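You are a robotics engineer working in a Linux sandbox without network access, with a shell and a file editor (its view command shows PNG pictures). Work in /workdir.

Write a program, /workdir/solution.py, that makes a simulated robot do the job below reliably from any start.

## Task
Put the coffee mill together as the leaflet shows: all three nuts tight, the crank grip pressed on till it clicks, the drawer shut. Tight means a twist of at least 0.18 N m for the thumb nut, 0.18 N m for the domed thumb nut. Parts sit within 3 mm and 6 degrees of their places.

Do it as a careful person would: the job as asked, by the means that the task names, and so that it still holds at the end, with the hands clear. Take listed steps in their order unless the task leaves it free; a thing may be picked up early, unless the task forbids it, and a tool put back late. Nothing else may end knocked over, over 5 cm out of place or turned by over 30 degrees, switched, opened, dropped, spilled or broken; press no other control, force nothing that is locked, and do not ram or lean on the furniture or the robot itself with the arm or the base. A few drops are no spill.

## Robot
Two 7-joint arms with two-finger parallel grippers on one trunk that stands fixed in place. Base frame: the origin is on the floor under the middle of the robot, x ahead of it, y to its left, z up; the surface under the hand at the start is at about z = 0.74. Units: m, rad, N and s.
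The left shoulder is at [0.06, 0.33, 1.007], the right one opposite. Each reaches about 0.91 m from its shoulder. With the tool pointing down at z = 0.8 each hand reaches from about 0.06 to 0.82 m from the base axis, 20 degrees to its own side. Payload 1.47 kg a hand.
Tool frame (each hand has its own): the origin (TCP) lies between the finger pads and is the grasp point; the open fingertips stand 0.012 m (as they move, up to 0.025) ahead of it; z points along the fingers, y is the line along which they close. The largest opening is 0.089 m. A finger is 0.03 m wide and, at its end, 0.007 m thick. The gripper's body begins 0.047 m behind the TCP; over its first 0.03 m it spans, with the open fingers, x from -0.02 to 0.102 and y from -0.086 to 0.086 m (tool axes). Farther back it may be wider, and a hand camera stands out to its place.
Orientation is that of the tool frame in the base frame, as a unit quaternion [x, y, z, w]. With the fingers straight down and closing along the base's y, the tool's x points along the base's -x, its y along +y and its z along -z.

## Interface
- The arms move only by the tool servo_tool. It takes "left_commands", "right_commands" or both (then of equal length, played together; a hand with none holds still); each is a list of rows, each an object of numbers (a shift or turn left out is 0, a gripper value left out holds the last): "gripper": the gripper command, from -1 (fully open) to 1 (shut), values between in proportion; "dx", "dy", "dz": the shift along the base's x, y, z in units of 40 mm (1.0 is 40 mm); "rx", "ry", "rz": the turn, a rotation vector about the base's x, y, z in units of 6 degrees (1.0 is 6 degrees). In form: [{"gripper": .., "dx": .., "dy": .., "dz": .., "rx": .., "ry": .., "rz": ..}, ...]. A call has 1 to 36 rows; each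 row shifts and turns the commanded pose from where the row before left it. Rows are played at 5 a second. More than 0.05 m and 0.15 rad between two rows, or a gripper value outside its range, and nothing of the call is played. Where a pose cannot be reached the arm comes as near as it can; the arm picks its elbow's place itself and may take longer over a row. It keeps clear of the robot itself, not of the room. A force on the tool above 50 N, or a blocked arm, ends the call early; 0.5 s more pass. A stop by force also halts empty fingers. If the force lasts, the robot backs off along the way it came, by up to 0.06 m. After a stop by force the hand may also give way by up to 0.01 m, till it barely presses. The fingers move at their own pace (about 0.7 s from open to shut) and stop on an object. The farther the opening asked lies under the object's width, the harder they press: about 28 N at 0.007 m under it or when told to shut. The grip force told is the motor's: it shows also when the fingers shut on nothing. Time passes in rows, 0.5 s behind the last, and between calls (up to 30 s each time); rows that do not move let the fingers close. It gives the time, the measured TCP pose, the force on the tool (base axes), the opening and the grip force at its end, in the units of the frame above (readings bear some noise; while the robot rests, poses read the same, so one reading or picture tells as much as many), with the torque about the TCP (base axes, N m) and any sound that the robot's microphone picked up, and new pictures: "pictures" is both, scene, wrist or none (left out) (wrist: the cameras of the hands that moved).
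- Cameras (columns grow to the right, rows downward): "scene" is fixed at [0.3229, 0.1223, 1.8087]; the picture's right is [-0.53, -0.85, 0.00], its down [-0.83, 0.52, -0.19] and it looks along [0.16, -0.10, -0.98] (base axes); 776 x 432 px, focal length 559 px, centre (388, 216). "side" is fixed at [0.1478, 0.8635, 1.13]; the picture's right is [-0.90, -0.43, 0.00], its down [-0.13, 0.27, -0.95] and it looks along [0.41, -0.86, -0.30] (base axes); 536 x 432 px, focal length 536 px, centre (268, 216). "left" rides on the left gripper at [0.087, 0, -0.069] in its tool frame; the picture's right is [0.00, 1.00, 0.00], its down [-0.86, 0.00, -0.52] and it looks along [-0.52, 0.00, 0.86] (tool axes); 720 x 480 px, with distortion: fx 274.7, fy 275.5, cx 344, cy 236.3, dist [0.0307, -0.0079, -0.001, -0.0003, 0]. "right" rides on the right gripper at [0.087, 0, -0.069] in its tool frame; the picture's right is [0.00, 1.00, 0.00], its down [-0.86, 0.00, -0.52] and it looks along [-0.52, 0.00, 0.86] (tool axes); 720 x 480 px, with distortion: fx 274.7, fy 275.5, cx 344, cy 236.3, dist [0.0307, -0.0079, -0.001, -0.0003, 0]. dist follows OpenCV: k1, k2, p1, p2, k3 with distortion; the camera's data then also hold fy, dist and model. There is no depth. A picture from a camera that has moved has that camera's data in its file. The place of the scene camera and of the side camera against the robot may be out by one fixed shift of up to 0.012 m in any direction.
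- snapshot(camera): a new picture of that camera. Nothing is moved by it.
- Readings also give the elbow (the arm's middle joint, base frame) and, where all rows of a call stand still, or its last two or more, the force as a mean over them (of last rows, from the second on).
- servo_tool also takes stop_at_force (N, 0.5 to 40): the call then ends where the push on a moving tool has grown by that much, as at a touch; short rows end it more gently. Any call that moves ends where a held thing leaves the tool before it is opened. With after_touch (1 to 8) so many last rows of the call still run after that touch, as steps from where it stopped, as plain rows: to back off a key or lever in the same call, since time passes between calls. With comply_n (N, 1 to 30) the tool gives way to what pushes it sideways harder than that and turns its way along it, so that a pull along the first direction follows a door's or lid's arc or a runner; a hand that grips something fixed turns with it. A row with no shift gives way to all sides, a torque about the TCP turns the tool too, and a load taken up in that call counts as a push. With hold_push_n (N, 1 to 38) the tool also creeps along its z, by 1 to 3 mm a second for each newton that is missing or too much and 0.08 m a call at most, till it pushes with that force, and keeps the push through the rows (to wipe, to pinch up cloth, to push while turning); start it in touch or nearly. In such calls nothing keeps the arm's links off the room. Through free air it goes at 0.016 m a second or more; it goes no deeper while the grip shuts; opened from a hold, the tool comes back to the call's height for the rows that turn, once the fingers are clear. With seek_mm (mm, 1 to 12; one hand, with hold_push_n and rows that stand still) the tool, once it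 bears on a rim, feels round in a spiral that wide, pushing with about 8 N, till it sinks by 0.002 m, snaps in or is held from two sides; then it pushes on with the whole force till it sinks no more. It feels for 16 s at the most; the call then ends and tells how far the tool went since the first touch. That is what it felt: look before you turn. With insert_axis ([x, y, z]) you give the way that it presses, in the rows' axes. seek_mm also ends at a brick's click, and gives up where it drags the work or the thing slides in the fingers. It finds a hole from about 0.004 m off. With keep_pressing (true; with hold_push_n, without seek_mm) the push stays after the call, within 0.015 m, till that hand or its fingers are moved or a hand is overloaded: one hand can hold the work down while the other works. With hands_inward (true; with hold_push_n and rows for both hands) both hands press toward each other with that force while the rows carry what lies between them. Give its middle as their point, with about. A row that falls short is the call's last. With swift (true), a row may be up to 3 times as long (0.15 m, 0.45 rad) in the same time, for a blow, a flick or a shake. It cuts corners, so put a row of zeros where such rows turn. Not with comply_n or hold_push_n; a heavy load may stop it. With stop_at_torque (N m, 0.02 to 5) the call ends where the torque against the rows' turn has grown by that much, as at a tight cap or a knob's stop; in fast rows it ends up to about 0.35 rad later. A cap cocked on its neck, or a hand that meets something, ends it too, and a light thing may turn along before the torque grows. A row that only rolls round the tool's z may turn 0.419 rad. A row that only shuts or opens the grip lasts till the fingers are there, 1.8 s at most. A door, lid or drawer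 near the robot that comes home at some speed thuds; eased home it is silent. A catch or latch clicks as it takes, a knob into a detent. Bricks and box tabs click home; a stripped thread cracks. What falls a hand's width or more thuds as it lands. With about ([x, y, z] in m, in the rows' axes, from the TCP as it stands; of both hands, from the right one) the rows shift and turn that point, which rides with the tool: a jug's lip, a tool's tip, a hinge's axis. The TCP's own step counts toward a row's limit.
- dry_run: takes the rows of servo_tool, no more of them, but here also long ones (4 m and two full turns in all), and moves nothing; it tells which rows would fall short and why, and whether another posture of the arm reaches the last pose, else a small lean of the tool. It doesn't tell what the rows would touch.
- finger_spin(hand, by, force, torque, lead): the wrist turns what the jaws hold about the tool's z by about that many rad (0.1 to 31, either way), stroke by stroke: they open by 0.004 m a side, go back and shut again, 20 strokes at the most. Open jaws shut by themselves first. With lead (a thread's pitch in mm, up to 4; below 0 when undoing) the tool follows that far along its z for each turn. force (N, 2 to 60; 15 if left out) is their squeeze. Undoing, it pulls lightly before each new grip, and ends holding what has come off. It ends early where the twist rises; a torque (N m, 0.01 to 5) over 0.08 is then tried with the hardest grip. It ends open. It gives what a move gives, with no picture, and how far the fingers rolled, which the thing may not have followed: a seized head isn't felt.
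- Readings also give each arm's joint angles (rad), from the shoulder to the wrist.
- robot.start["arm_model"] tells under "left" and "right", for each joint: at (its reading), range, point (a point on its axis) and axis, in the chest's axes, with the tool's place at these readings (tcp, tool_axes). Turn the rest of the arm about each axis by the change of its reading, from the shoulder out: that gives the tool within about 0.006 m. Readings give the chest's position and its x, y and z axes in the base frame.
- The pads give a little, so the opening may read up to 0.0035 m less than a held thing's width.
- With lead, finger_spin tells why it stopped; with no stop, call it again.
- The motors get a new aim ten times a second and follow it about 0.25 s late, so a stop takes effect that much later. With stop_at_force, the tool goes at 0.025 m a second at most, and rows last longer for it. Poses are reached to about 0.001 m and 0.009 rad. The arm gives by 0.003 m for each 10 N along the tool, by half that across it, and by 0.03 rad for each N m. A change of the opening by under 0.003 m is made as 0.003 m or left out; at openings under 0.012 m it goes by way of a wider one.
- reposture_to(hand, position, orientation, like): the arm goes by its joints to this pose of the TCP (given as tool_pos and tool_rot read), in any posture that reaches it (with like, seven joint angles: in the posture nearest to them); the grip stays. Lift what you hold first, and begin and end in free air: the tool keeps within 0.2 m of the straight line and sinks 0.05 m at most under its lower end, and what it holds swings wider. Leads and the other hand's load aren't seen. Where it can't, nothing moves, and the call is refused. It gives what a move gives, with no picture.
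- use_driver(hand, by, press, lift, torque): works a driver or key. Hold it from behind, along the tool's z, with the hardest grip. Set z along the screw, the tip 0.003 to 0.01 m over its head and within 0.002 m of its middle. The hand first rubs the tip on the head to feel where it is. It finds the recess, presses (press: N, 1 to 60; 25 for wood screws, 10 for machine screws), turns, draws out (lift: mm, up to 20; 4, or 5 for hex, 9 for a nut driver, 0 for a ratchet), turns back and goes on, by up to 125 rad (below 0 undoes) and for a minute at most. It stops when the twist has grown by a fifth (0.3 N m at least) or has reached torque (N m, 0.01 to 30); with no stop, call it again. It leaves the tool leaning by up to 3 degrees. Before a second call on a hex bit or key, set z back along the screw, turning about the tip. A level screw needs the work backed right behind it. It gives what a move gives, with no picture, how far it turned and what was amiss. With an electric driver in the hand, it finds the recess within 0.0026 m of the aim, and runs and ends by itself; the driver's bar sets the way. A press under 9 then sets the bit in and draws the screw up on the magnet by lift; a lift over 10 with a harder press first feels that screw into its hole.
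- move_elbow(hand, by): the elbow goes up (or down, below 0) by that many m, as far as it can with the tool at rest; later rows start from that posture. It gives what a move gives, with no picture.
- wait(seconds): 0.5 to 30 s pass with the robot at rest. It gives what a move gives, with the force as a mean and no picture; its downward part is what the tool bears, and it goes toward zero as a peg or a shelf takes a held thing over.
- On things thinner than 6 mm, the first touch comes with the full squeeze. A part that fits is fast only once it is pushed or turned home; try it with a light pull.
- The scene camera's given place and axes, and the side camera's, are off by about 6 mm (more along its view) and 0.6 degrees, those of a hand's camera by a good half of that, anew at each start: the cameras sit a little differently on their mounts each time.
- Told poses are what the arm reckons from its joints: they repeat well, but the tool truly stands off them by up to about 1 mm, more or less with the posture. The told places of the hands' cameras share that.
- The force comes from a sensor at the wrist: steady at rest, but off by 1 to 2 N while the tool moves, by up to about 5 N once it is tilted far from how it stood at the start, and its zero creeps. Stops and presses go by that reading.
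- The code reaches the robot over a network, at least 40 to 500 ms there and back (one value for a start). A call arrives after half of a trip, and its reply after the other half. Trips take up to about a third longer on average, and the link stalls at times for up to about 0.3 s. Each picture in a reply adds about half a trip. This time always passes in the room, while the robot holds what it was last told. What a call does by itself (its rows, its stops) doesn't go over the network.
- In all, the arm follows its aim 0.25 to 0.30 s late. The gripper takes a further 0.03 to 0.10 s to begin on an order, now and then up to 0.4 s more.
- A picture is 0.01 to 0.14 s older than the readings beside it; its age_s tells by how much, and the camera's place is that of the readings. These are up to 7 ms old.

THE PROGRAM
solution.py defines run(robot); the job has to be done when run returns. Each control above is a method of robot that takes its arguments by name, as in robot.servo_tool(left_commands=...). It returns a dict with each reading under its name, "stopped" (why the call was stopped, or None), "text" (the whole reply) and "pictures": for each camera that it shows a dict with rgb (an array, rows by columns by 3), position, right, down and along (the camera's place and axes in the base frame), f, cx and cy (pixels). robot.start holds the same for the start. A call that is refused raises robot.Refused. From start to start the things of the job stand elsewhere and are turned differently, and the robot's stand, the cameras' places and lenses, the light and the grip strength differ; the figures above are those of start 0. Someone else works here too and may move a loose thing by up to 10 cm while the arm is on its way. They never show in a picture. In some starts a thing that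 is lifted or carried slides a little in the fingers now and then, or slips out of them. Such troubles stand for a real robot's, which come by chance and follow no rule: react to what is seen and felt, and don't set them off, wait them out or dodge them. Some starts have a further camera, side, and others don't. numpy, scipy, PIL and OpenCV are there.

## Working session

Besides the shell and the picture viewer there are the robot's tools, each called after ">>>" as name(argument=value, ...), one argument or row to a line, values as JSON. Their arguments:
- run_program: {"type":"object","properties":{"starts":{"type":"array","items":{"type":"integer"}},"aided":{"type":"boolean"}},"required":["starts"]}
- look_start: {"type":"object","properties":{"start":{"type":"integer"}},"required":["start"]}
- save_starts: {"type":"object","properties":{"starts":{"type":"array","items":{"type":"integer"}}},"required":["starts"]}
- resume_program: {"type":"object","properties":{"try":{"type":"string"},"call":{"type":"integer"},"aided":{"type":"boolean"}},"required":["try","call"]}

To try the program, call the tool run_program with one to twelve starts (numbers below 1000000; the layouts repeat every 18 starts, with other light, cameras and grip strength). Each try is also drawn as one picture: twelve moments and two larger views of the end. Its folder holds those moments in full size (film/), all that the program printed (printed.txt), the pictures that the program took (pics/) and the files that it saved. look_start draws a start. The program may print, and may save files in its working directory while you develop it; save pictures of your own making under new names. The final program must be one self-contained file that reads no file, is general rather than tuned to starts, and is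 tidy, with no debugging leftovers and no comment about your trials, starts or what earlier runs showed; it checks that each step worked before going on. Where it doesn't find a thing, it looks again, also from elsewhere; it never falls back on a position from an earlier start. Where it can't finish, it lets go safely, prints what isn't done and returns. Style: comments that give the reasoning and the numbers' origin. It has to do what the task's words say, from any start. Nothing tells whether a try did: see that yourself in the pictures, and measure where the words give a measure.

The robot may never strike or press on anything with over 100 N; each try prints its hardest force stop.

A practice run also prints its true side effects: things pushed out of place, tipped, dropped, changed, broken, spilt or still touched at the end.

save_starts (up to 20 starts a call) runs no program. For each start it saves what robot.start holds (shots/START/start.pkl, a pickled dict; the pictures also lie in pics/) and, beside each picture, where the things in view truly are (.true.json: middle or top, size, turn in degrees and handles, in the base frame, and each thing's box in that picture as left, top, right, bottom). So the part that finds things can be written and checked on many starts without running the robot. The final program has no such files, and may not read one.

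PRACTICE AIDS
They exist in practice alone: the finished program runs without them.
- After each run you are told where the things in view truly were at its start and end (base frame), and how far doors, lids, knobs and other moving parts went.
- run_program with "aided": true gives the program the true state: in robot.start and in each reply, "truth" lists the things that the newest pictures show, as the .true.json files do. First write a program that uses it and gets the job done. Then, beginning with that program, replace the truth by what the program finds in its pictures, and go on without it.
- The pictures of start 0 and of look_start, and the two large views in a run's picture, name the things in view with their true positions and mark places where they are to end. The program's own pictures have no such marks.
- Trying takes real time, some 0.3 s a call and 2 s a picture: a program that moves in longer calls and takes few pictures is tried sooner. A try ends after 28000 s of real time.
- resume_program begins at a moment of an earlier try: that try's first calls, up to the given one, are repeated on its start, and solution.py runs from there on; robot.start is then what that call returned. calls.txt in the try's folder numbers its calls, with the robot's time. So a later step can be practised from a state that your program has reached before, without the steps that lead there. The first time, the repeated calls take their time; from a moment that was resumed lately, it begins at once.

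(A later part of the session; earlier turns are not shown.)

```bash
cd /workdir; cat src/g_bench.py
```

```text
# ---------------------------------------------------------------- looking and moving over the table

OPEN = 0.089
# The first look round, for the left hand: the place aimed at, the tool's turn from facing away from the
# shoulder, and its tilt. The right hand's is its mirror image about y = 0.12, the middle of the work.
SURVEY = [(0.66, 0.44, 28, -5), (0.52, 0.40, 95, 10), (0.68, 0.34, 170, 28), (0.44, 0.26, 200, 18),
          (0.56, 0.22, 275, 5), (0.70, 0.24, 332, -22)]
# In the order of the search: a thing that is found hides its place from those that may be taken for it.
FIXTURES = ("leaflet", "big board", "small board")
PARTS = ("hopper", "drawer", "ring", "washer", "nut", "nut", "crank", "spindle", "grip", "bush", "dome")


def aimed(target, around, tilt, distance):
    """The tool pose that shows the target 6 degrees above the picture's middle, clear of the fingers."""
    tool = pointing(around, tilt)
    return shift(target) @ tool @ shift(-carry(CAMERA @ turn(X, 6 * DEG), distance * Z))


def within(place, radius):
    return norm(MAP[..., :2] - place[:2]) < radius


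class Bench:
    """The robot at the table: what it knows of the things there, and how it gets about among them."""

    def __init__(self, robot):
        self.left, self.right = self.arms = [Arm(robot, name) for name in HANDS]
        self.shapes = make_shapes()
        self.mill, self.things, self.views = None, [], []
        self.bare = self.top = self.near = None     # maps: bare wood, the table's top, and what of that is in reach
        self.reserved = None        # the pose where the mill is built
        self.setbacks, self.chance = 0, np.random.default_rng(0)

    def whim(self, shape):
        """Noise for costs, so that what has gone wrong is not done again in just the same way."""
        return self.chance.uniform(0, 2 * self.setbacks, shape)

    def others(self, *these):
        return [part for thing in self.things if thing not in these for part in thing.parts if part not in these]

    def relief(self, *without):
        return Relief(carry(part.pose, part.shape.surface) + part.shape.cell / 2 * Z
                      for part in self.others(*without, self.left.part, self.right.part))

    def route(self, arm, start, goal, relief, load=None):
        """Up, across and down to above the goal, as low as keeps 20 mm from all that is known.

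        The load is a held part's surface in the tool frame. An empty hand crosses 70 mm above the
        table at least, which clears any part that has been moved into its way.
        """
        across = np.array([start, *arm.path(start, goal, 40 * MM if load is None else 25 * MM, unwind=True)])
        points = hand_points(OPEN, 0) if load is None else np.vstack([hand_points(0.05, 0), load])
        gaps = np.minimum(relief.gap(placed(across, points), relief.WIDE), forearm_gap(arm, across, relief) + 15 * MM)
        lowest = across[:, 2, 3] + 20 * MM - gaps
        end = raised(goal, max(lowest[-1] - goal[2, 3], 0))
        height = max(lowest.max(), TABLE + 0.095 if load is None else 0)
        across[:, 2, 3] = np.linspace(max(start[2, 3], height), max(goal[2, 3], height), len(across))
        return arm.path(start, across[0], 25 * MM), list(across[1:]), arm.path(across[-1], end, 25 * MM)

    def go(self, arm, goal, width):
        """Follows the route to the goal if the arm can. True if it did."""
        load = arm.part and carry(inverse(arm.grasp), arm.part.shape.skin)
        rise, across, sink = self.route(arm, arm.tool, goal, self.relief(), load)
        if not arm.reaches(rise + across + sink):
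            return False
        # The arm cuts corners, so it comes to rest after the rise.
        if rise[-1][2, 3] > arm.tool[2, 3] + MM:
            arm.play(rise)
        arm.play(across + [across[-1]] + sink, width)
        return True

    def travel(self, arm, goal, width=None, alone=True):
        """Takes the tool to the goal, or as near above it as is safe without feeling the way."""
        if alone:
            self.park(self.right if arm is self.left else self.left)
        # The shoulder can wind up bit by bit towards joint 1's end at 3.05 rad; from home it starts afresh.
        if (abs(arm.joints[0]) > 2.3 and not arm.part) or not self.go(arm, goal, width):
            self.park(arm)
            if not self.go(arm, goal, width):
                raise Trouble(f"the {arm.name} arm can't reach there")

    def park(self, arm):
        if arm.is_home():
            return
        if not self.go(arm, arm.home, None if arm.part else OPEN):
            for _ in range(10):     # with a joint at its end it rises by only a centimetre a call
                with contextlib.suppress(Trouble):
                    arm.rise(max(arm.home[2, 3] - arm.tool[2, 3], MM))
        # A part isn't swung about for less than a quarter turn of the upper arm or the forearm.
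        if not arm.is_home() or np.abs(arm.joints[[2, 4]]).max() > (1.5 if arm.part else 0.3):
            arm.unwind()

    def overview(self):
        """Takes pictures of the whole work from all round; a later round aims at slightly other places."""
        scatter, self.views = 0.04 if self.views else 0, []
        for arm, (x, y, around, tilt) in itertools.product(self.arms, SURVEY):
            if not arm.part:
                target = np.array([x, 0.12 + arm.side * (y - 0.12) + self.chance.uniform(-scatter, scatter), TABLE])
                around = math.atan2(*(target - arm.shoulder)[1::-1]) + arm.side * around * DEG
                # From 0.33 m up the hand passes over all but the leaflet, which is further back.
                self.travel(arm, aimed(target, around, tilt * DEG, 0.33 / math.cos((25 - tilt) * DEG)), OPEN)
                self.views.append(arm.look())

    def look_round(self, thing, count=3, sides=(), without=None):
        """Close pictures of a thing from different sides, or from the given ones, by the hand that does it best."""
        target, relief = thing.middle, self.relief()
        ways = grid(np.arange(0, 360, 15), (-28, -14, 0, 14), (1, 1.2, 1.45, 1.8)).reshape(-1, 3)
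        tools = np.array([aimed(target, around * DEG, tilt * DEG, far * (0.15 + thing.shape.radius))
                          for around, tilt, far in ways])
        rays = target + ((tools @ CAMERA)[:, None, :3, 3] - target) * np.linspace(0.08, 0.8, 30)[:, None]
        hidden = self.relief(thing, without).gap(rays, 1) < 0
        blocked = relief.gap(placed(tools, hand_points(OPEN, 0)[::3]), relief.WIDE) < 20 * MM
        offers = []
        for arm in self.arms:
            # A slanting view tells more of how a thing lies.
            costs = strain(arm, tools) + 4 * ways[:, 2] + ways[:, 1] / 20 + 8 * hidden + self.whim(len(ways))
            costs[blocked | (forearm_gap(arm, tools, relief) < 10 * MM) | bool(arm.part)] = np.inf
            chosen, total = [], int(arm.is_home())
            for side in sides or [None] * count:
                # The camera stands opposite the tool's heading.
                wish = 0 if side is None else (wrap(ways[:, 0] + 180 - side / DEG, 360) / 15) ** 2 + ways[:, 1] / 4
                chosen.append((costs + wish).argmin())
                total += (costs + wish).min()
                costs = costs + 8 * np.exp(-(wrap(ways[:, 0] - ways[chosen[-1], 0], 360) / 60) ** 2)
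            offers.append((total, arm, tools[chosen]))
        total, arm, tools = min(offers, key=lambda offer: offer[0])
        if total == np.inf:
            raise Trouble(f"no hand can get a look at the {thing.kind}")
        views, spin = [], Posture(arm.shoulder, arm.tool).spin
        for tool in tools[np.argsort(Posture(arm.shoulder, tools).spin * -np.sign(spin))]:
            self.travel(arm, tool, OPEN)
            views.append(arm.look())
        return views

    def survey(self):
        """Finds everything on the table. The large things also show how each camera sits on its hand."""
        eyes = [arm.eye for arm in self.arms]
        self.overview()
        for eye in eyes:
            eye.wood = wood_colour([view for view in self.views if view.eye is eye])
        self.bare, self.top = table_maps(self.views)
        # Things beyond the arms' reach can't be parts of the job.
        self.near = self.top & (within(self.left.shoulder, 0.84) | within(self.right.shoulder, 0.84))
        _, body = seek(Thing("body", self.shapes["body"], np.eye(4)), self.views, [], self.near)[0]
        _, body = trace(body.at(levelled(body.pose)), self.views, [], 2)
        fit([body], self.views, (), (6, 3, 1.5, 1), LEVEL, eyes)
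        if match(body, self.views, ()) < LIKELY:
            raise Trouble("the mill's body doesn't show")
        self.mill, self.things = body, [body]
        large, small = ([Thing(kind, self.shapes[kind], body.pose) for kind in kinds]
                        for kinds in (PARTS[:1] + FIXTURES, PARTS[1:]))
        doubtful = self.spot(large, [])
        boards = [thing for thing in self.things if "board" in thing.kind]
        fit([body, *boards], self.views, self.things, (6, 3, 1.5, 1), LEVEL, eyes)
        self.confirm(self.spot(small, doubtful))

    def spot(self, things, doubtful):
        """Finds things in the pictures of the whole table. Gives the parts that are in doubt after that."""
        self.things = [thing for thing in self.things if thing not in things]
        for thing in things:
            part = thing.kind in PARTS
            score, found = seek(thing, self.views, self.others(*doubtful), self.near if part else self.top)[0]
            thing.move(rested(found) if part else levelled(found.pose))
            if part or score > FAINT:
                self.things.append(thing)
            if part and score < SURE:
                doubtful = doubtful + [thing]
        return doubtful

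    def confirm(self, parts):
        """Looks closer at some parts: the tallest first, as the hand could hit them while it looks at the rest."""
        parts = sorted(parts, key=lambda part: -part.shape.high[2])
        for k, part in enumerate(parts):
            self.locate(part, parts[k:])

    def locate(self, thing, doubtful=()):
        """Makes sure from close by how a loose part lies.

        If it isn't there, the search goes on round that place, then in the pictures of the whole
        table, then twice in new ones.
        """
        last, known = thing.pose, self.others(thing, *doubtful)
        leads, tried, best, found = [(1, thing.at(last))], [], 0, None
        for stage, looks in enumerate((2, 2, 3, 3)):
            if stage > 1:
                self.overview()
            if stage:
                fresh = [~within(place, 15 * MM) for place in tried]
                leads += seek(thing, self.views, known, np.all([self.near, *fresh], 0))
            for _ in range(looks):
                # A place gets a second look only if the match there is good.
                leads = best_first((score, lead) for score, lead in leads if score > best * (best > WEAK) and sum(
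                    norm(footing(lead) - place) < 15 * MM for place in tried) < 1 + (score > LIKELY))
                if not leads:
                    break
                thing.move(leads.pop(0)[1].pose)
                tried.append(footing(thing))
                with contextlib.suppress(Trouble):      # a place that no hand can look at is of no use
                    views = self.look_round(thing)
                    best, found = best_first([(best, found), search(thing, tried[-1], views, known, 80, twins(thing))])[0]
                    if best > LIKELY:
                        return thing.move(rested(found))
                    nearby = seek(thing, views, known, self.near & within(thing.middle, 0.15), 6)
                    leads += [lead for lead in nearby if lead[0] > WEAK]
            # In glare or deep shade a weak match will do, once the whole table has shown nothing better.
            if stage and best > WEAK:
                return thing.move(rested(found))
        thing.move(last)
        raise Trouble(f"the {thing.kind} can't be found")

    def locate_mill(self, views):
        """Fits the mill to the views; if it has been pushed away, finds it again."""
        mill = self.mill
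        for attempt in range(3):
            level, others = mill.at(levelled(mill.pose)), self.others(mill)
            score, guess = trace(level, views, others, 1)
            if score < LIKELY:
                score, guess = best_first([(score, guess), trace(level, views, others, 3)])[0]
            if score > FAINT:
                mill.move(guess.pose)
            if score > LIKELY:
                return views
            if attempt:
                self.overview()
            views = self.views if attempt else self.look_round(mill)
        raise Trouble("the mill can't be found")

    def orient_mill(self):
        """Finds on which of two sides the body has its slot; from above it looks the same both ways round."""
        body = self.mill
        views = self.locate_mill(self.look_round(body, sides=[heading(body.pose) + side * DEG for side in (90, -90)]))
        body.move(max((body.pose, body.pose @ turn(Z, 180 * DEG)),
                      key=lambda pose: openness(body.at(pose), views, self.others(body))))
```

```bash
cd /workdir; cat src/h_handle.py
```

```text
# ---------------------------------------------------------------- taking parts up and setting them down

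EASY, HARD = 10, 25     # costs of a way to move a part: not worth a detour, and worth clearing a neighbour for


def resting_poses(part, spot):
    """How a part may be set down on a level spot: standing, or on its side to be taken anew."""
    lying = [around @ turn(Y, (101 if part.kind == "spindle" else 90) * DEG) for around in headings(45)]
    standing = [np.eye(4)] if part.shape.turned else headings(45)
    for posture in standing + (lying if part.kind in ("spindle", "nut", "dome", "grip", "bush") else []):
        middle, lowest = carry(posture, part.shape.middle), carry(posture, part.shape.skin)[:, 2].min()
        yield shift(spot - (middle[0], middle[1], lowest)) @ posture


class Handler(Bench):
    """Moves parts about. It takes whichever hand and grasp suit both ends of the way."""

    def loose(self, kind=None):
        return [thing for thing in self.things if thing.kind in PARTS and kind in (None, thing.kind)]

    def spots(self, part):
        """A few level places with room round them, on the table or a board, handy for both arms."""
        heights, radius = self.relief(part).heights(MAP), part.shape.radius
        size = 2 * int((radius + 6 * MM) / MAP_CELL) + 1
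        highest = ndimage.maximum_filter(np.where(self.bare | (heights > TABLE + MM), heights, np.inf), size)
        room, rim = (ndimage.distance_transform_edt(mask) * MAP_CELL - radius
                     for mask in (heights < TABLE + 11 * MM, self.top))
        costs = (0.05 / room.clip(MM)) ** 2 + (0.05 / rim.clip(MM)) ** 4 \
            + (0.15 / norm(MAP - self.mill.middle)) ** 4 + ((MAP[..., 0] - 0.5) / 0.15) ** 4 \
            + sum((norm(MAP[..., :2] - arm.shoulder[:2]) / 0.63) ** 8 for arm in self.arms)
        costs[(highest - ndimage.minimum_filter(heights, size) > 1.5 * MM) | (highest > TABLE + 11 * MM)] = np.inf
        costs[within(self.reserved[:3, 3], 0.115 + radius)] = np.inf
        for _ in range(3):
            if costs.min() < np.inf:
                spot = np.r_[MAP[cheapest(costs)][:2], highest[cheapest(costs)]]
                yield costs.min(), spot
                costs[within(spot, 0.08)] = np.inf

    def choose(self, part, grasps, here, there):
        """The cheapest arm and grasp for taking the part from here to there that the robot can really follow."""
        costs = here.costs + there.costs + grasps.costs + self.whim(here.costs.shape)
        relief = self.relief(part)
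        for _ in range(12):
            choice = cheapest(costs)
            if costs[choice] == np.inf:
                break
            arm, frame = self.arms[choice[0]], grasps.frames[choice[1]]
            first, second = here.way(choice)[0] @ frame, there.way(choice)[0] @ frame
            self.park(self.arms[1 - choice[0]])
            poses = sum(self.route(arm, arm.tool, first, relief), []) + [first] * 3 \
                + sum(self.route(arm, first, second, relief, carry(inverse(frame), part.shape.skin)), []) + [second]
            if arm.reaches(poses):
                return choice
            costs[choice[0], norm(grasps.frames[:, :3, 2] - frame[:3, 2]) < 0.01] += 5
            costs[choice] = np.inf
        raise Trouble(f"no hand can move the {part.kind}")

    def pick(self, part, grasps, here, choice):
        """Takes the part up, after a last look that it is still there. Gives the arm that holds it."""
        arm, frame = self.arms[choice[0]], grasps.frames[choice[1]]
        pose, opening = here.way(choice)
        part.move(pose)
        self.travel(arm, pose @ frame, OPEN)        # narrower, the fingers could hide the part
        view, guess = arm.look(), part.at(pose)
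        fit([guess], [view], self.others(part), (2.5, 1.2), doubt((1.5, 1.5, 0.5), (0.3, 0.3, 1)))
        if match(guess, [view], self.others(part)) < FAINT:
            raise Trouble(f"the {part.kind} is no longer where it was")
        goal = guess.pose @ frame
        arm.grip(opening)
        # The last 20 mm go along the pads, which needn't be plumb.
        if arm.lower(shift(20 * MM * (Z - goal[2, 1] * goal[:3, 1])) @ goal) < 3 * MM:
            arm.feel(goal)
        if arm.tool[2, 3] > goal[2, 3] + 4 * MM:
            raise Trouble(f"something is in the way of the fingers at the {part.kind}")
        arm.settle(raised(goal, max(arm.tool[2, 3] - goal[2, 3], 0)))
        arm.grip(0)
        if not arm.holds(part.kind):
            raise Trouble(f"the fingers missed the {part.kind}")
        # Across the pads the part is now centred; along them it stays where it was.
        arm.taken, arm.source = frame @ shift(carry(inverse(goal), arm.tool[:3, 3]) * (1, 0, 1)), guess.pose
        arm.hold(part, arm.taken)
        # The body weighs 8 N and no other part over 3 N: a harder pull would lift what the part hangs on.
        start = arm.tool
        if arm.feel(raised(start, 16 * MM), 15 if part is self.mill else 6):
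            arm.move(start, step=2 * MM)
            arm.let_go(opening)
            raise Trouble(f"the {part.kind} is caught")
        if not arm.holds(part.kind):
            raise Trouble(f"the {part.kind} has slipped out")
        return arm

    def put(self, arm, pose, opening):
        """Sets the held part down, by touch."""
        part = arm.part
        self.travel(arm, pose @ arm.grasp)
        arm.check_hold()
        # A small part may well rest on something else; it is looked at again before it is taken.
        if arm.lower(pose @ arm.grasp, 15 * MM, 3 * MM) > (4 if part is self.mill else 20) * MM:
            raise Trouble(f"something is in the way of the {part.kind}")
        arm.let_go(opening)
        part.move(pose)
        arm.rise(30 * MM)

    def stopover(self, part, grasps, here, there=None):
        """The best place to set the part down on its way from here to there: the cost, and the holds for it."""
        offers, relief = [(np.inf, None)], self.relief(part)
        for cost, spot in self.spots(part):
            for pose in resting_poses(part, spot):
                stop = Holds(self.arms, grasps, alike(part, pose), relief)
                onward = (stop.costs + there.costs + grasps.costs).min() if there else 0
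                # A part that is upside down takes two stops, the first on its side.
                if lean(pose) < lean(part.pose) - 45 * DEG:
                    onward = min(onward, 3 * HARD)
                offers.append((cost + (here.costs + stop.costs + grasps.costs).min() + onward + 3 * lean(pose), stop))
        return min(offers, key=lambda offer: offer[0])

    def carry_over(self, part, grasps, here, there):
        if there is None:
            raise Trouble(f"there is no place to set the {part.kind} down")
        choice = self.choose(part, grasps, here, there)
        self.put(self.pick(part, grasps, here, choice), *there.way(choice))

    def clear_away(self, part):
        self.locate(part)
        grasps = Grasps(part)
        here = Holds(self.arms, grasps, alike(part, part.pose), self.relief(part))
        self.carry_over(part, grasps, here, self.stopover(part, grasps, here)[1])

    def obstacle(self, part, grasps, here):
        """A neighbour that lies on the part or leaves the fingers no room, if there is one."""
        near = [other for other in self.loose() if other is not part
                and norm(other.middle - part.middle) < part.shape.radius + other.shape.radius + 0.05]
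        lifted = part.skin + np.array([4, 8, 16, 30])[:, None, None] * MM * Z
        for other in near:
            if other.middle[2] > part.skin[:, 2].min() + 5 * MM and (other.distance(lifted) < -1.5 * MM).sum() > 20:
                return other
        if here.costs.min() > HARD:
            for other in sorted(near, key=lambda other: norm(other.middle - part.middle)):
                if Holds(self.arms, grasps, here.poses, self.relief(part, other)).costs.min() < HARD / 2:
                    return other
        return None

    def free(self, part):
        """Finds the part and moves aside what hinders it. Gives its grasps and the holds where it lies."""
        grasps = Grasps(part)
        for _ in range(4):
            self.locate(part)
            here = Holds(self.arms, grasps, alike(part, part.pose), self.relief(part))
            other = self.obstacle(part, grasps, here)
            if not other:
                return grasps, here
            self.clear_away(other)
        raise Trouble(f"the {part.kind} can't be got at")

    def fetch(self, part, goal, spare=0.0):
        """Gets the part into a hand that can have it at the goal, by way of the table if need be.

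        Gives that arm, the one of the goal's like poses that it is to go to, and the opening for letting go.
        """
        for arm in self.arms:
            if arm.part is part and self.setbacks % 2:      # every other try keeps the hold that it has
                arm.check_hold()
                there = Holds([arm], Grasps(part, arm.grasp), alike(part, goal), self.relief(), spare)
                if there.costs.min() < HARD:
                    return arm, *there.way((0, 0))
        self.empty_hands()
        for _ in range(5):
            grasps, here = self.free(part)
            there = Holds(self.arms, grasps, alike(part, goal), self.relief(part), spare)
            direct = (here.costs + there.costs + grasps.costs).min()
            detour, stop = self.stopover(part, grasps, here, there) if direct > EASY else (np.inf, None)
            if direct < detour:
                choice = self.choose(part, grasps, here, there)
                return self.pick(part, grasps, here, choice), *there.way(choice)
            self.carry_over(part, grasps, here, stop)
        raise Trouble(f"no hand can bring the {part.kind} to its place")

    def put_aside(self, arm):
        """Sets down what the arm holds, where it came from or on a free spot, as goes best with its grasp."""
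        arm.check_hold()
        part, grasps, relief = arm.part, Grasps(arm.part, arm.grasp), self.relief()
        places = [(EASY, arm.source)] + [(cost, pose) for cost, spot in self.spots(part)
                                         for pose in resting_poses(part, spot)]
        stops = [Holds([arm], grasps, alike(part, pose), relief) for _, pose in places]
        costs = self.whim(len(stops)) + [cost + stop.costs.min() + 3 * lean(pose)
                                         for (cost, pose), stop in zip(places, stops)]
        if costs.min() == np.inf:
            raise Trouble(f"there is no place to set the {part.kind} down")
        self.put(arm, *stops[costs.argmin()].way((0, 0)))

    def empty_hands(self):
        for arm in self.arms:
            if arm.part:
                self.put_aside(arm)

    def back_off(self):
        """Gets both hands clear. A part that is still held stays in its hand."""
        for arm in self.arms:
            if arm.part and not arm.holds(arm.part.kind):
                part, arm.part = arm.part, None
                part.move(raised(part.pose, TABLE - part.skin[:, 2].min()))     # it has fallen
            if not arm.part:
                arm.grip(min(arm.width + 10 * MM, OPEN))
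            self.park(arm)

    def persist(self, step, *arguments):
        """Does a step. After a trouble it backs off, finds the mill again and starts the step anew."""
        for attempt in range(6):
            self.setbacks = attempt
            try:
                if attempt:
                    self.back_off()
                if attempt and self.mill and self.mill not in (self.left.part, self.right.part):
                    self.locate_mill(self.look_round(self.mill))
                if attempt == 4 and step != self.survey:    # one part may have been taken for another
                    self.empty_hands()
                    self.overview()
                    self.confirm(self.spot([part for part in self.loose() if part.skin[:, 2].min() < TABLE + 0.04], []))
                return step(*arguments)
            except Trouble as trouble:
                print(f"Trouble: {trouble}")
        raise Trouble("it went wrong six times")

    def finish(self):
        self.back_off()
        self.empty_hands()
        self.back_off()
```

```bash
cd /workdir; cat src/i_job.py; cat dev/ed.py dev/mk.sh
```

```text
# ---------------------------------------------------------------- putting the mill together

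# For each part, in mm: the height of its seat in the mill, how far above that it first meets the mill, and
# how far above it the part is let go. Nuts rest on their threads, and the grip on its catch; ring, bush and
# washer are guided by then and drop the last bit, which keeps the fingers off the mill.
SEATS = {"spindle": (64, 8, 0), "ring": (72, 14, 7), "hopper": (86, 59.5, 0), "nut": (91, 11, 6),
         "bush": (134, 49.5, 4), "washer": (146, 37.5, 2), "crank": (154, 29.5, 0), "dome": (172, 11.5, 6),
         "grip": (157.2, 15.8, 2)}
TIGHT = 0.27        # N m: half as much again as the task asks, and under the 0.3 at which the pads slip
SNUG = 0.12         # N m: more than a nut that still runs freely ever shows
LIGHT_PUSH = {"hold_push_n": 3, "insert_axis": [0, 0, -1]}


def sideways(spin=0.0, *offset):
    """A step of the tool: a turn about the vertical, and a shift."""
    return np.r_[np.hstack(offset) if offset else np.zeros(3), 0, 0, spin]


class Job(Handler):
    """The leaflet's steps."""

    def part(self, kind):
        return next(part for part in self.mill.riders if part.kind == kind)

    def site_gaps(self, poses, part):
        """How far a part keeps from the body's base, 145 mm square, at each pose of that."""
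        return norm((np.abs(placed(np.linalg.inv(poses), part.skin[:60])[..., :2]) - 0.0725).clip(0)).min(-1)

    def site_costs(self, poses):
        """How well each pose of the body suits the work.

        The left hand turns all three nuts. With the body turned 141 degrees from that arm's bearing,
        each stud leaves it the widest swing, the slot faces it, and the crank points between the arms.
        """
        middles = poses[:, :2, 3]
        bearings = np.arctan2(*(middles - self.left.shoulder[:2]).T[::-1])
        askew = wrap(np.arctan2(poses[:, 1, 0], poses[:, 0, 0]) - bearings + 141 * DEG)
        left, right = (norm(middles - arm.shoulder[:2]) for arm in self.arms)
        # A part that is closer than 12 mm is moved aside first, which caps its cost.
        return (askew / (20 * DEG)) ** 4 + ((left - 0.53) / 0.08) ** 4 + (right / 0.66) ** 12 \
            + sum((0.035 / self.site_gaps(poses, part).clip(12 * MM)) ** 2 for part in self.loose())

    def site(self):
        """The best pose for the body: off the boards, well on the table, and where wood shows or is only hidden."""
        body, wood = self.mill, self.bare.copy()
        for thing in (body, *self.loose()):
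            wood |= within(thing.middle, thing.shape.radius + 0.02)
        free = (self.relief(body, *self.loose()).heights(MAP, 3) < TABLE + MM) \
            & (ndimage.distance_transform_edt(self.top) * MAP_CELL > 0.02)
        places = MAP[::3, ::3][(free & within(self.left.shoulder, 0.64) & within(self.right.shoulder, 0.75))[::3, ::3]]
        poses = np.array([shift(place) @ turn(Z, math.atan2(*(place - self.left.shoulder)[1::-1]) + angle * DEG)
                          for place in places for angle in range(-161, -120, 10)] + [body.pose])
        sole = placed(poses, grid(*[np.linspace(-0.075, 0.075, 12)] * 2, [0]).reshape(-1, 3))
        cells = ((sole - MAP[0, 0]) / MAP_CELL + 0.5).astype(int)[..., :2].clip(0, np.array(free.shape) - 1).T
        costs = self.site_costs(poses) + np.where(free[tuple(cells)].all(0), 100 * (~wood[tuple(cells)]).mean(0), np.inf)
        costs[-1] = self.site_costs(poses[-1:])[0] - 2      # it stays unless another pose is clearly better
        return poses[costs.argmin()]

    def place_body(self):
        self.empty_hands()
        if self.setbacks:       # something may have come to lie on the site
            self.survey()
        body = self.mill
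        self.orient_mill()
        for _ in range(6):
            self.reserved = site = self.site()
            if np.array_equal(site, body.pose):
                return
            crowd = [part for part in self.loose() if self.site_gaps(site, part) < 12 * MM]
            if crowd:
                self.clear_away(crowd[0])
                continue
            grasps, relief = Grasps(body), self.relief(body)
            self.bare |= within(body.middle, 0.11)
            self.carry_over(body, grasps, *(Holds(self.arms, grasps, [pose], relief) for pose in (body.pose, site)))
            self.orient_mill()
        raise Trouble("the body doesn't come to stand as it should")

    def sight(self, arm, base):
        """One picture that shows both how the part sits in the hand and where its base stands."""
        view, guess, others = arm.check_hold(), base.at(base.pose), self.others(base)
        fit([guess], [view], others, (2.5, 1.2, 0.7), doubt((2, 2, 0.3), (0.1, 0.1, 1 if base is self.mill else 4)))
        if match(guess, [view], others) < FAINT:
            raise Trouble(f"the {base.kind} is no longer where it was")
        base.move(guess.pose)

    def line_up(self, arm, base, seat, height):
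        """Brings the held part to a height above its seat, which is given in the base's frame."""
        self.travel(arm, raised(base.pose @ seat, height) @ arm.grasp)
        self.sight(arm, base)
        if arm.lower(raised(base.pose @ seat, height) @ arm.grasp) > 3 * MM:
            raise Trouble(f"something is in the way of the {arm.part.kind}")
        self.sight(arm, base)
        arm.settle(raised(base.pose @ seat, height) @ arm.grasp)

    def wriggle(self, arm, centre, turns, radius):
        """Turns the held part step by step under a light push, with a small circle at each step. True if it sinks."""
        part, height = arm.part, arm.part.pose[2, 3]
        for angle in turns:
            hub = part.pose[:3, 3]
            ways = np.diff([hub, *(centre + radius * around[:3, 0] for around in headings(60)), centre], axis=0)
            arm.send([sideways(angle * DEG / len(ways), way[:2], 0) for way in ways],
                     about=(hub - arm.tool[:3, 3]).tolist(), **LIGHT_PUSH)
            if part.pose[2, 3] < height - 3 * MM:
                return True
        return False

    def work_in(self, arm, pose):
        """Lowers the held part to the pose, feeling for the way where it catches. True if it gets there."""
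        part, centre = arm.part, pose[:3, 3]

        def left():
            return part.pose[2, 3] - centre[2]

        for _ in range(4):
            # What is set on its seat goes on till it touches, as it may have slid in the fingers.
            beyond = 0 if part.kind in ("ring", "bush", "washer") else 12 * MM
            arm.feel(raised(arm.tool, -left() - beyond), step=2 * MM)
            stuck = left()
            if stuck < 2.5 * MM:
                return True
            # The crank must find the flats of the hexagon, 60 degrees apart, and the hopper's holes the studs.
            if part.kind == "crank" and stuck < 20 * MM:
                if not self.wriggle(arm, centre, [-6] * 5 + [6] * 11, 0.8 * MM):
                    self.wriggle(arm, centre, [-6] * 12, 1.5 * MM)
            if part.kind == "hopper" and stuck < 20 * MM:
                self.wriggle(arm, centre, [-1.2] * 2 + [1.2] * 4 + [-1.2] * 2, 0.8 * MM)
            if left() > stuck - 2 * MM:
                arm.send([np.zeros(6)] * 3, seek_mm=4, **LIGHT_PUSH)
            if left() > stuck - 1.5 * MM:
                break
        return False

    def follow_crank(self, views):
        """Finds where the crank points by now: it turns freely with the spindle."""
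        crank = self.part("crank")
        others = self.others(crank)
        _, turned = best_first(best_shift(crank.at(crank.pose @ around), views, others, 2, np.zeros((1, 3)))
                               for around in headings(4))[0]
        fitted = [(weight * fit([guess], views, others, prior=doubt(1, (0.3, 0.3, 4))), guess)
                  for weight, guess in ((1.5, crank.at(crank.pose)), (1, turned))]
        crank.move(best_first(fitted)[0][1].pose)

    def is_seated(self, part, base, seat, slack=0.0):
        """Looks whether the part is at its seat, or up to the slack above it, and notes it if so."""
        drawer = part.kind == "drawer"      # only its front shows, and the slot keeps it level
        sides = [heading(base.pose) - angle * DEG for angle in (55, 125) if drawer]
        views = self.locate_mill(self.look_round(part.at(base.pose @ seat), 2, sides, part))
        if part.kind in ("dome", "grip"):
            self.follow_crank(views)
        goal, others = base.pose @ seat, self.others(part)
        guesses = [part.at(raised(goal, height)) for height in {0, slack / 2, slack}]
        prior = doubt((3, 3, 0.5), 0.3) if drawer else doubt(3, 4)
        _, guess = best_first((fit([guess], views, others, (2.5, 1.2, 0.7), prior), guess) for guess in guesses)[0]
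        off = difference(guess.pose, goal)
        # It can't truly be below its seat, so on that side the fit may be further off.
        seated = match(guess, views, others) > FAINT and norm(off[:2]) < 3 * MM \
            and -5 * MM < off[2] < slack + 3 * MM and norm(off[3:5]) < 6 * DEG
        self.note(part, seated)
        if seated:      # only the crank is free to stand otherwise than its seat
            part.move(raised(goal, slack) @ turn(Z, off[5] * (part.kind == "crank")))
        return seated

    def note(self, part, mounted):
        for group in (self.things, self.mill.riders):
            if part in group:
                group.remove(part)
        (self.mill.riders if mounted else self.things).append(part)

    def point_crank(self, arm, crank, lead=0.0):
        """Turns the crank, and the spindle with it, to point as in the leaflet: to the right of the drawer."""
        pose, angle = crank.pose, wrap(heading(self.mill.pose) - heading(crank.pose))
        count = int(abs(angle) / (3 * DEG)) + 1
        arm.send([sideways((angle + lead) / count)] * count, about=(pose[:3, 3] - arm.tool[:3, 3]).tolist())
        crank.move(pose @ turn(Z, angle))

    def mount(self, part, base, seat):
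        """Brings a part from the table to its seat."""
        _, entry, release = np.array(SEATS[part.kind]) * MM
        arm, goal, opening = self.fetch(part, raised(base.pose @ seat, release), 38 * DEG * (part.kind == "crank"))
        target = inverse(base.pose) @ goal
        for _ in range(3):
            self.line_up(arm, base, target, entry - release + 8 * MM)
            if self.work_in(arm, base.pose @ target):
                break
        else:
            raise Trouble(f"the {part.kind} doesn't go on")
        if part.kind == "crank":
            self.point_crank(arm, part)
        arm.let_go(opening)

    def install(self, part, x=0.0, y=0.0):
        """Fits a part x and y mm off the axis of the mill or, for the grip, of the crank's hub, and makes it fast."""
        base = self.part("crank") if part.kind == "grip" else self.mill
        height, _, release = np.array(SEATS[part.kind]) * MM
        seat = shift(x * MM, y * MM, TABLE + height - base.pose[2, 3])
        finish = {"nut": self.fasten, "dome": self.fasten, "grip": self.press_grip}.get(part.kind)
        slack = release if finish else 0
        if not self.setbacks or self.left.part or self.right.part or not self.is_seated(part, base, seat, slack):
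            self.mount(part, base, seat)
            if not self.is_seated(part, base, seat, slack):
                raise Trouble(f"the {part.kind} doesn't sit in its place")
        if finish:
            finish(part)
            if not self.is_seated(part, base, seat):
                raise Trouble(f"the {part.kind} isn't down on its seat")

    def descend(self, arm, goal, width, alone=True):
        """Takes an empty hand down to a tight spot."""
        self.travel(arm, goal, width, alone)
        if arm.lower(goal) > 3 * MM:
            raise Trouble(f"something is in the way of the {arm.name} hand")
        arm.settle(goal)

    def swing_round(self, nut, hindrance=None):
        """The left tool's pose at the start of a stroke on the nut, and the angle that it may turn from there."""
        arm, axis = self.left, np.r_[nut.pose[:2, 3], TABLE + SEATS[nut.kind][0] * MM]
        behind = math.atan2(*(axis - arm.shoulder)[1::-1]) + 180 * DEG
        # The fingertips reach down to 6 mm above the seat: they hold the knurl all along its way.
        tools = np.array([raised(shift(axis), 6 * MM + finger_reach(0.025)) @ pointing(behind + angle * DEG)
                          for angle in range(-160, 161, 5)])
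        able = (strain(arm, tools) < np.inf) & (hand_clearance(arm, tools, self.relief(nut), 0.034, 0.025) > 2.5 * MM)
        if hindrance:
            able &= hindrance.gap(placed(tools, hand_points(0.034, 0.025)), hindrance.WIDE) > 5 * MM
        runs, _ = ndimage.label(able)
        run = np.flatnonzero(runs == np.bincount(runs, able).argmax())
        if not able.any() or len(run) < 8:
            raise Trouble(f"the left hand has no room to turn the {nut.kind}")
        spare = max(len(run) - 25, 0) // 2      # 120 degrees a stroke are enough
        return tools[run[-1 - spare]], (len(run) - 1 - 2 * spare) * 5 * DEG

    def screw(self, nut, hindrance=None):
        """Turns a nut down, stroke by stroke, till the wrist feels it tight."""
        arm = self.left
        start, stroke = self.swing_round(nut, hindrance)
        self.descend(arm, start, 0.034, alone=not hindrance)
        count, rest, snug = math.ceil(stroke / (22 * DEG)), arm.torque[2], False
        arm.grip(0)
        for _ in range(round(12 * 2 * math.pi / stroke)):       # the threads are six turns long
            if not arm.holds(nut.kind):
                raise Trouble(f"the fingers missed the {nut.kind}")
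            if snug:
                # The twist grows by up to 0.035 N m a degree, too fast for a stop that comes 0.25 s late.
                twist = 0
                for _ in range(int(stroke / (2 * DEG))):
                    arm.send([sideways(-2 * DEG)])
                    twist = max(twist, arm.torque[2] - rest)
                    if twist > TIGHT:
                        break
                if twist > 0.85 * TIGHT:        # a weak grip slips a little sooner
                    break
                snug = twist > SNUG
            else:       # the pitch is 1 mm
                snug = arm.send([sideways(-stroke / count, 0, 0, -stroke / count / (2 * math.pi) * MM)] * count,
                                stop_at_torque=SNUG)
            # Each stroke starts at the same place, so the mill slides onto the hand's axis and stays there.
            back = sideways(wrap(yaw(start) - yaw(arm.tool)), start[:3, 3] - arm.tool[:3, 3])
            arm.send([np.zeros(6)] + [back / count] * count + [np.zeros(6)] * 2, [0.034] * (count + 2) + [0])
        else:
            raise Trouble(f"the {nut.kind} doesn't get tight")
        arm.grip(0.034)
        nut.move(shift(nut.pose[:2, 3], TABLE + SEATS[nut.kind][0] * MM))

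    def fork_crank(self):
        """Puts the right hand's fingers to both sides of the crank's end, nearly level to leave the left hand room."""
        arm, crank, relief = self.right, self.part("crank"), self.relief()
        pin = carry(crank.pose, np.array([THROW, 0, 17]) * MM)
        tools = np.array([shift(pin) @ pointing(heading(crank.pose) + skew * DEG, tilt * DEG) @ shift(0, 0, -0.012)
                          for skew in range(-45, 46, 15) for tilt in (55, 65, 75)])
        costs = strain(arm, tools) + crowding(hand_clearance(arm, tools, relief, 0.03, 0.013)) \
            + 6 * (1 + dot(tools[:, :3, 2], crank.pose[:3, 0])) - 15 * tools[:, 2, 2] + self.whim(len(tools))
        self.park(self.left)
        for fork in tools[np.argsort(costs)[:np.isfinite(costs).sum()]]:
            if arm.reaches(sum(self.route(arm, arm.tool, fork, relief), []) + [fork]):
                self.descend(arm, fork, 0.03)
                arm.grip(0)
                if not 3 * MM < arm.width < 22 * MM:        # the pin is 6.6 mm thick, the disc under it 19.2
                    raise Trouble("the fingers missed the crank's end")
                # The crank has to sink freely under the nut, so it gets 2 mm of play a side, or 1.4 degrees.
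                arm.grip(arm.width + 4 * MM)
                return self.point_crank(arm, crank, 1.4 * DEG)
        raise Trouble("the right hand can't hold the crank")

    def fasten(self, nut):
        """Screws a nut tight. The spindle would turn along with the domed one, so the crank is held meanwhile."""
        if nut.kind == "nut":
            return self.screw(nut)
        self.fork_crank()
        self.screw(nut, Relief([carry(self.right.tool, hand_points(0.023, 0.023))]))
        self.park(self.left)
        self.right.grip(0.034)

    def shut_tool(self, tools):
        """The arm and the one of the tool poses that suit shut fingers best."""
        relief = self.relief()
        costs = np.array([strain(arm, tools) + crowding(hand_clearance(arm, raised(tools, 10 * MM), relief, 0, 0))
                          for arm in self.arms]) + self.whim((2, len(tools)))
        if costs.min() == np.inf:
            raise Trouble("no hand can push there")
        return self.arms[cheapest(costs)[0]], tools[cheapest(costs)[1]]

    def press_grip(self, grip):
        """Presses on the grip's top with shut fingers, as it would slide between the pads, till it clicks."""
        top = carry(grip.pose, grip.shape.high[2] * Z)
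        arm, tool = self.shut_tool(np.array([raised(shift(top), finger_reach(0)) @ around @ DOWN
                                             for around in headings(15)]))
        self.descend(arm, raised(tool, 6 * MM), 0)
        if not arm.feel(raised(tool, -6 * MM), step=2 * MM):
            raise Trouble("the fingers missed the grip")
        for force in (12, 20, 27, 33, 38):
            if not self.clicked():
                arm.send([np.zeros(6)] * 12, hold_push_n=force)
        arm.rise(30 * MM)
        if not self.clicked():
            raise Trouble("the grip doesn't click")

    def clicked(self):
        return any(sound in arm.heard for arm in self.arms for sound in ("snap", "click"))

    def insert_drawer(self, drawer):
        """Slides the drawer half-way in, 5 mm above the slot's floor: as far as the fingers on its wall allow."""
        outside, halfway = shift(0, -0.145, 0.018), shift(0, -0.068, 0.018)
        arm, _, opening = self.fetch(drawer, self.mill.pose @ halfway)
        self.travel(arm, self.mill.pose @ outside @ arm.grasp)
        arm.check_hold()
        if arm.lower(self.mill.pose @ outside @ arm.grasp) > 3 * MM:
            raise Trouble("something is in the way of the drawer")
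        # The camera now faces away from the mill, so the slot is felt for; it has under 1 mm of play a side.
        lift = 0
        for aside in (0, -1, 1, -2, 2, -3, 3, -4, 4):
            start, end = (self.mill.pose @ shift(aside * MM, 0, lift) @ place @ arm.grasp for place in (outside, halfway))
            arm.settle(start)
            arm.feel(end, step=3 * MM)
            if norm(difference(end, arm.tool)[:3]) < 12 * MM:
                break
            # The wall comes after 17 mm. A stop within 10 is the base's edge: the drawer hangs low in the fingers.
            if norm(difference(start, arm.tool)[:3]) < 10 * MM:
                lift = min(lift + 3 * MM, 9 * MM)
            arm.move(start, step=10 * MM)
        else:
            raise Trouble("the drawer doesn't go into its slot")
        if not arm.feel(raised(arm.tool, -12 * MM), 2.5, 1.5 * MM):
            arm.move(start, step=10 * MM)
            raise Trouble("the slot's floor isn't under the drawer")
        arm.let_go(opening)
        self.note(drawer, True)
        arm.rise(40 * MM)

    def install_drawer(self, drawer):
        """Puts the drawer in and pushes its knob. There is no catch, and the mill itself slides at about 10 N."""
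        seat = shift(0, -0.0212, 0.013)
        if drawer in self.mill.riders and self.setbacks % 2 == 0:   # pushing hasn't helped; is it still in the slot?
            self.locate(drawer)
            off = (inverse(self.mill.pose @ seat) @ drawer.pose)[:2, 3]
            self.note(drawer, abs(off[0]) < 10 * MM and abs(off[1]) < 0.1)
        if drawer not in self.mill.riders:
            self.insert_drawer(drawer)
        # Half-way in, the drawer may hang with its knob 14 mm low. So the fingers' leading corner starts
        # 23 mm above the table, and rises on its way. With the drawer shut the TCP is 110 mm from the axis.
        arm, tool = self.shut_tool(np.array([self.mill.pose @ shift(0, -0.18, 0.041) @ pointing(90 * DEG, tilt * DEG)
                                             for tilt in (-20, -25)]))
        inward = self.mill.pose[:3, 1]
        self.descend(arm, tool, 0)
        arm.feel(shift(0.078 * inward + 12 * MM * Z) @ tool, 5, 1.5 * MM)
        arm.move(shift(-0.03 * inward) @ arm.tool, step=10 * MM)
        pushed = drawer.pose
        drawer.move(self.mill.pose @ seat)
        if not self.is_seated(drawer, self.mill, seat):
            drawer.move(pushed)
            self.note(drawer, True)
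            raise Trouble("the drawer isn't shut")

    def steps(self):
        """The leaflet's steps in their order: what each is called, and the call that does it."""
        yield "find the parts", self.survey
        yield "stand the body ready", self.place_body
        for kind in ("spindle", "ring", "hopper"):
            yield f"fit the {kind}", self.install, self.loose(kind)[0]
        for nut, side in zip(self.loose("nut"), (1, -1)):
            yield "screw a thumb nut on", self.install, nut, side * STUD, side * STUD
        for kind in ("bush", "washer", "crank", "dome"):
            yield f"fit the {kind}", self.install, self.loose(kind)[0]
        for arm in self.arms:
            arm.heard = ""      # from here on a click is the grip's
        yield "press the grip on", self.install, self.loose("grip")[0], THROW
        yield "put the drawer in", self.install_drawer, self.loose("drawer")[0]


def run(robot):
    job = Job(robot)
    for name, *call in job.steps():
        try:
            job.persist(*call)
        except Trouble as trouble:
            print(f"Not done: {name} ({trouble}), and the leaflet's steps after that.")
            break
    else:
        print("The mill is put together.")
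    try:
        job.persist(job.finish)
    except Trouble:
        print("The hands couldn't be brought clear.")
def _f(f): return '/workdir/' + (f if '/' in f else f'src/{f}.py')
def sub(f, a, b, n=1):
    f=_f(f); s=open(f).read(); assert s.count(a)>=1, (f,a); assert n==0 or s.count(a)==n, (f,a,s.count(a)); open(f,'w').write(s.replace(a,b))
def between(f, a, b, new):
    """replace from the start of a up to the start of b (None: the end)"""
    f=_f(f); s=open(f).read(); i=s.index(a); j=s.index(b,i+1) if b else len(s); open(f,'w').write(s[:i]+new+s[j:])
cd /workdir
if [ "$1" = final ]; then cat src/*.py > solution.py; else cat src/*.py dev/hook.py dev/${1:-trace}.py > solution.py; fi
python -c "import ast;ast.parse(open('/workdir/solution.py').read())"; wc -l solution.py
```

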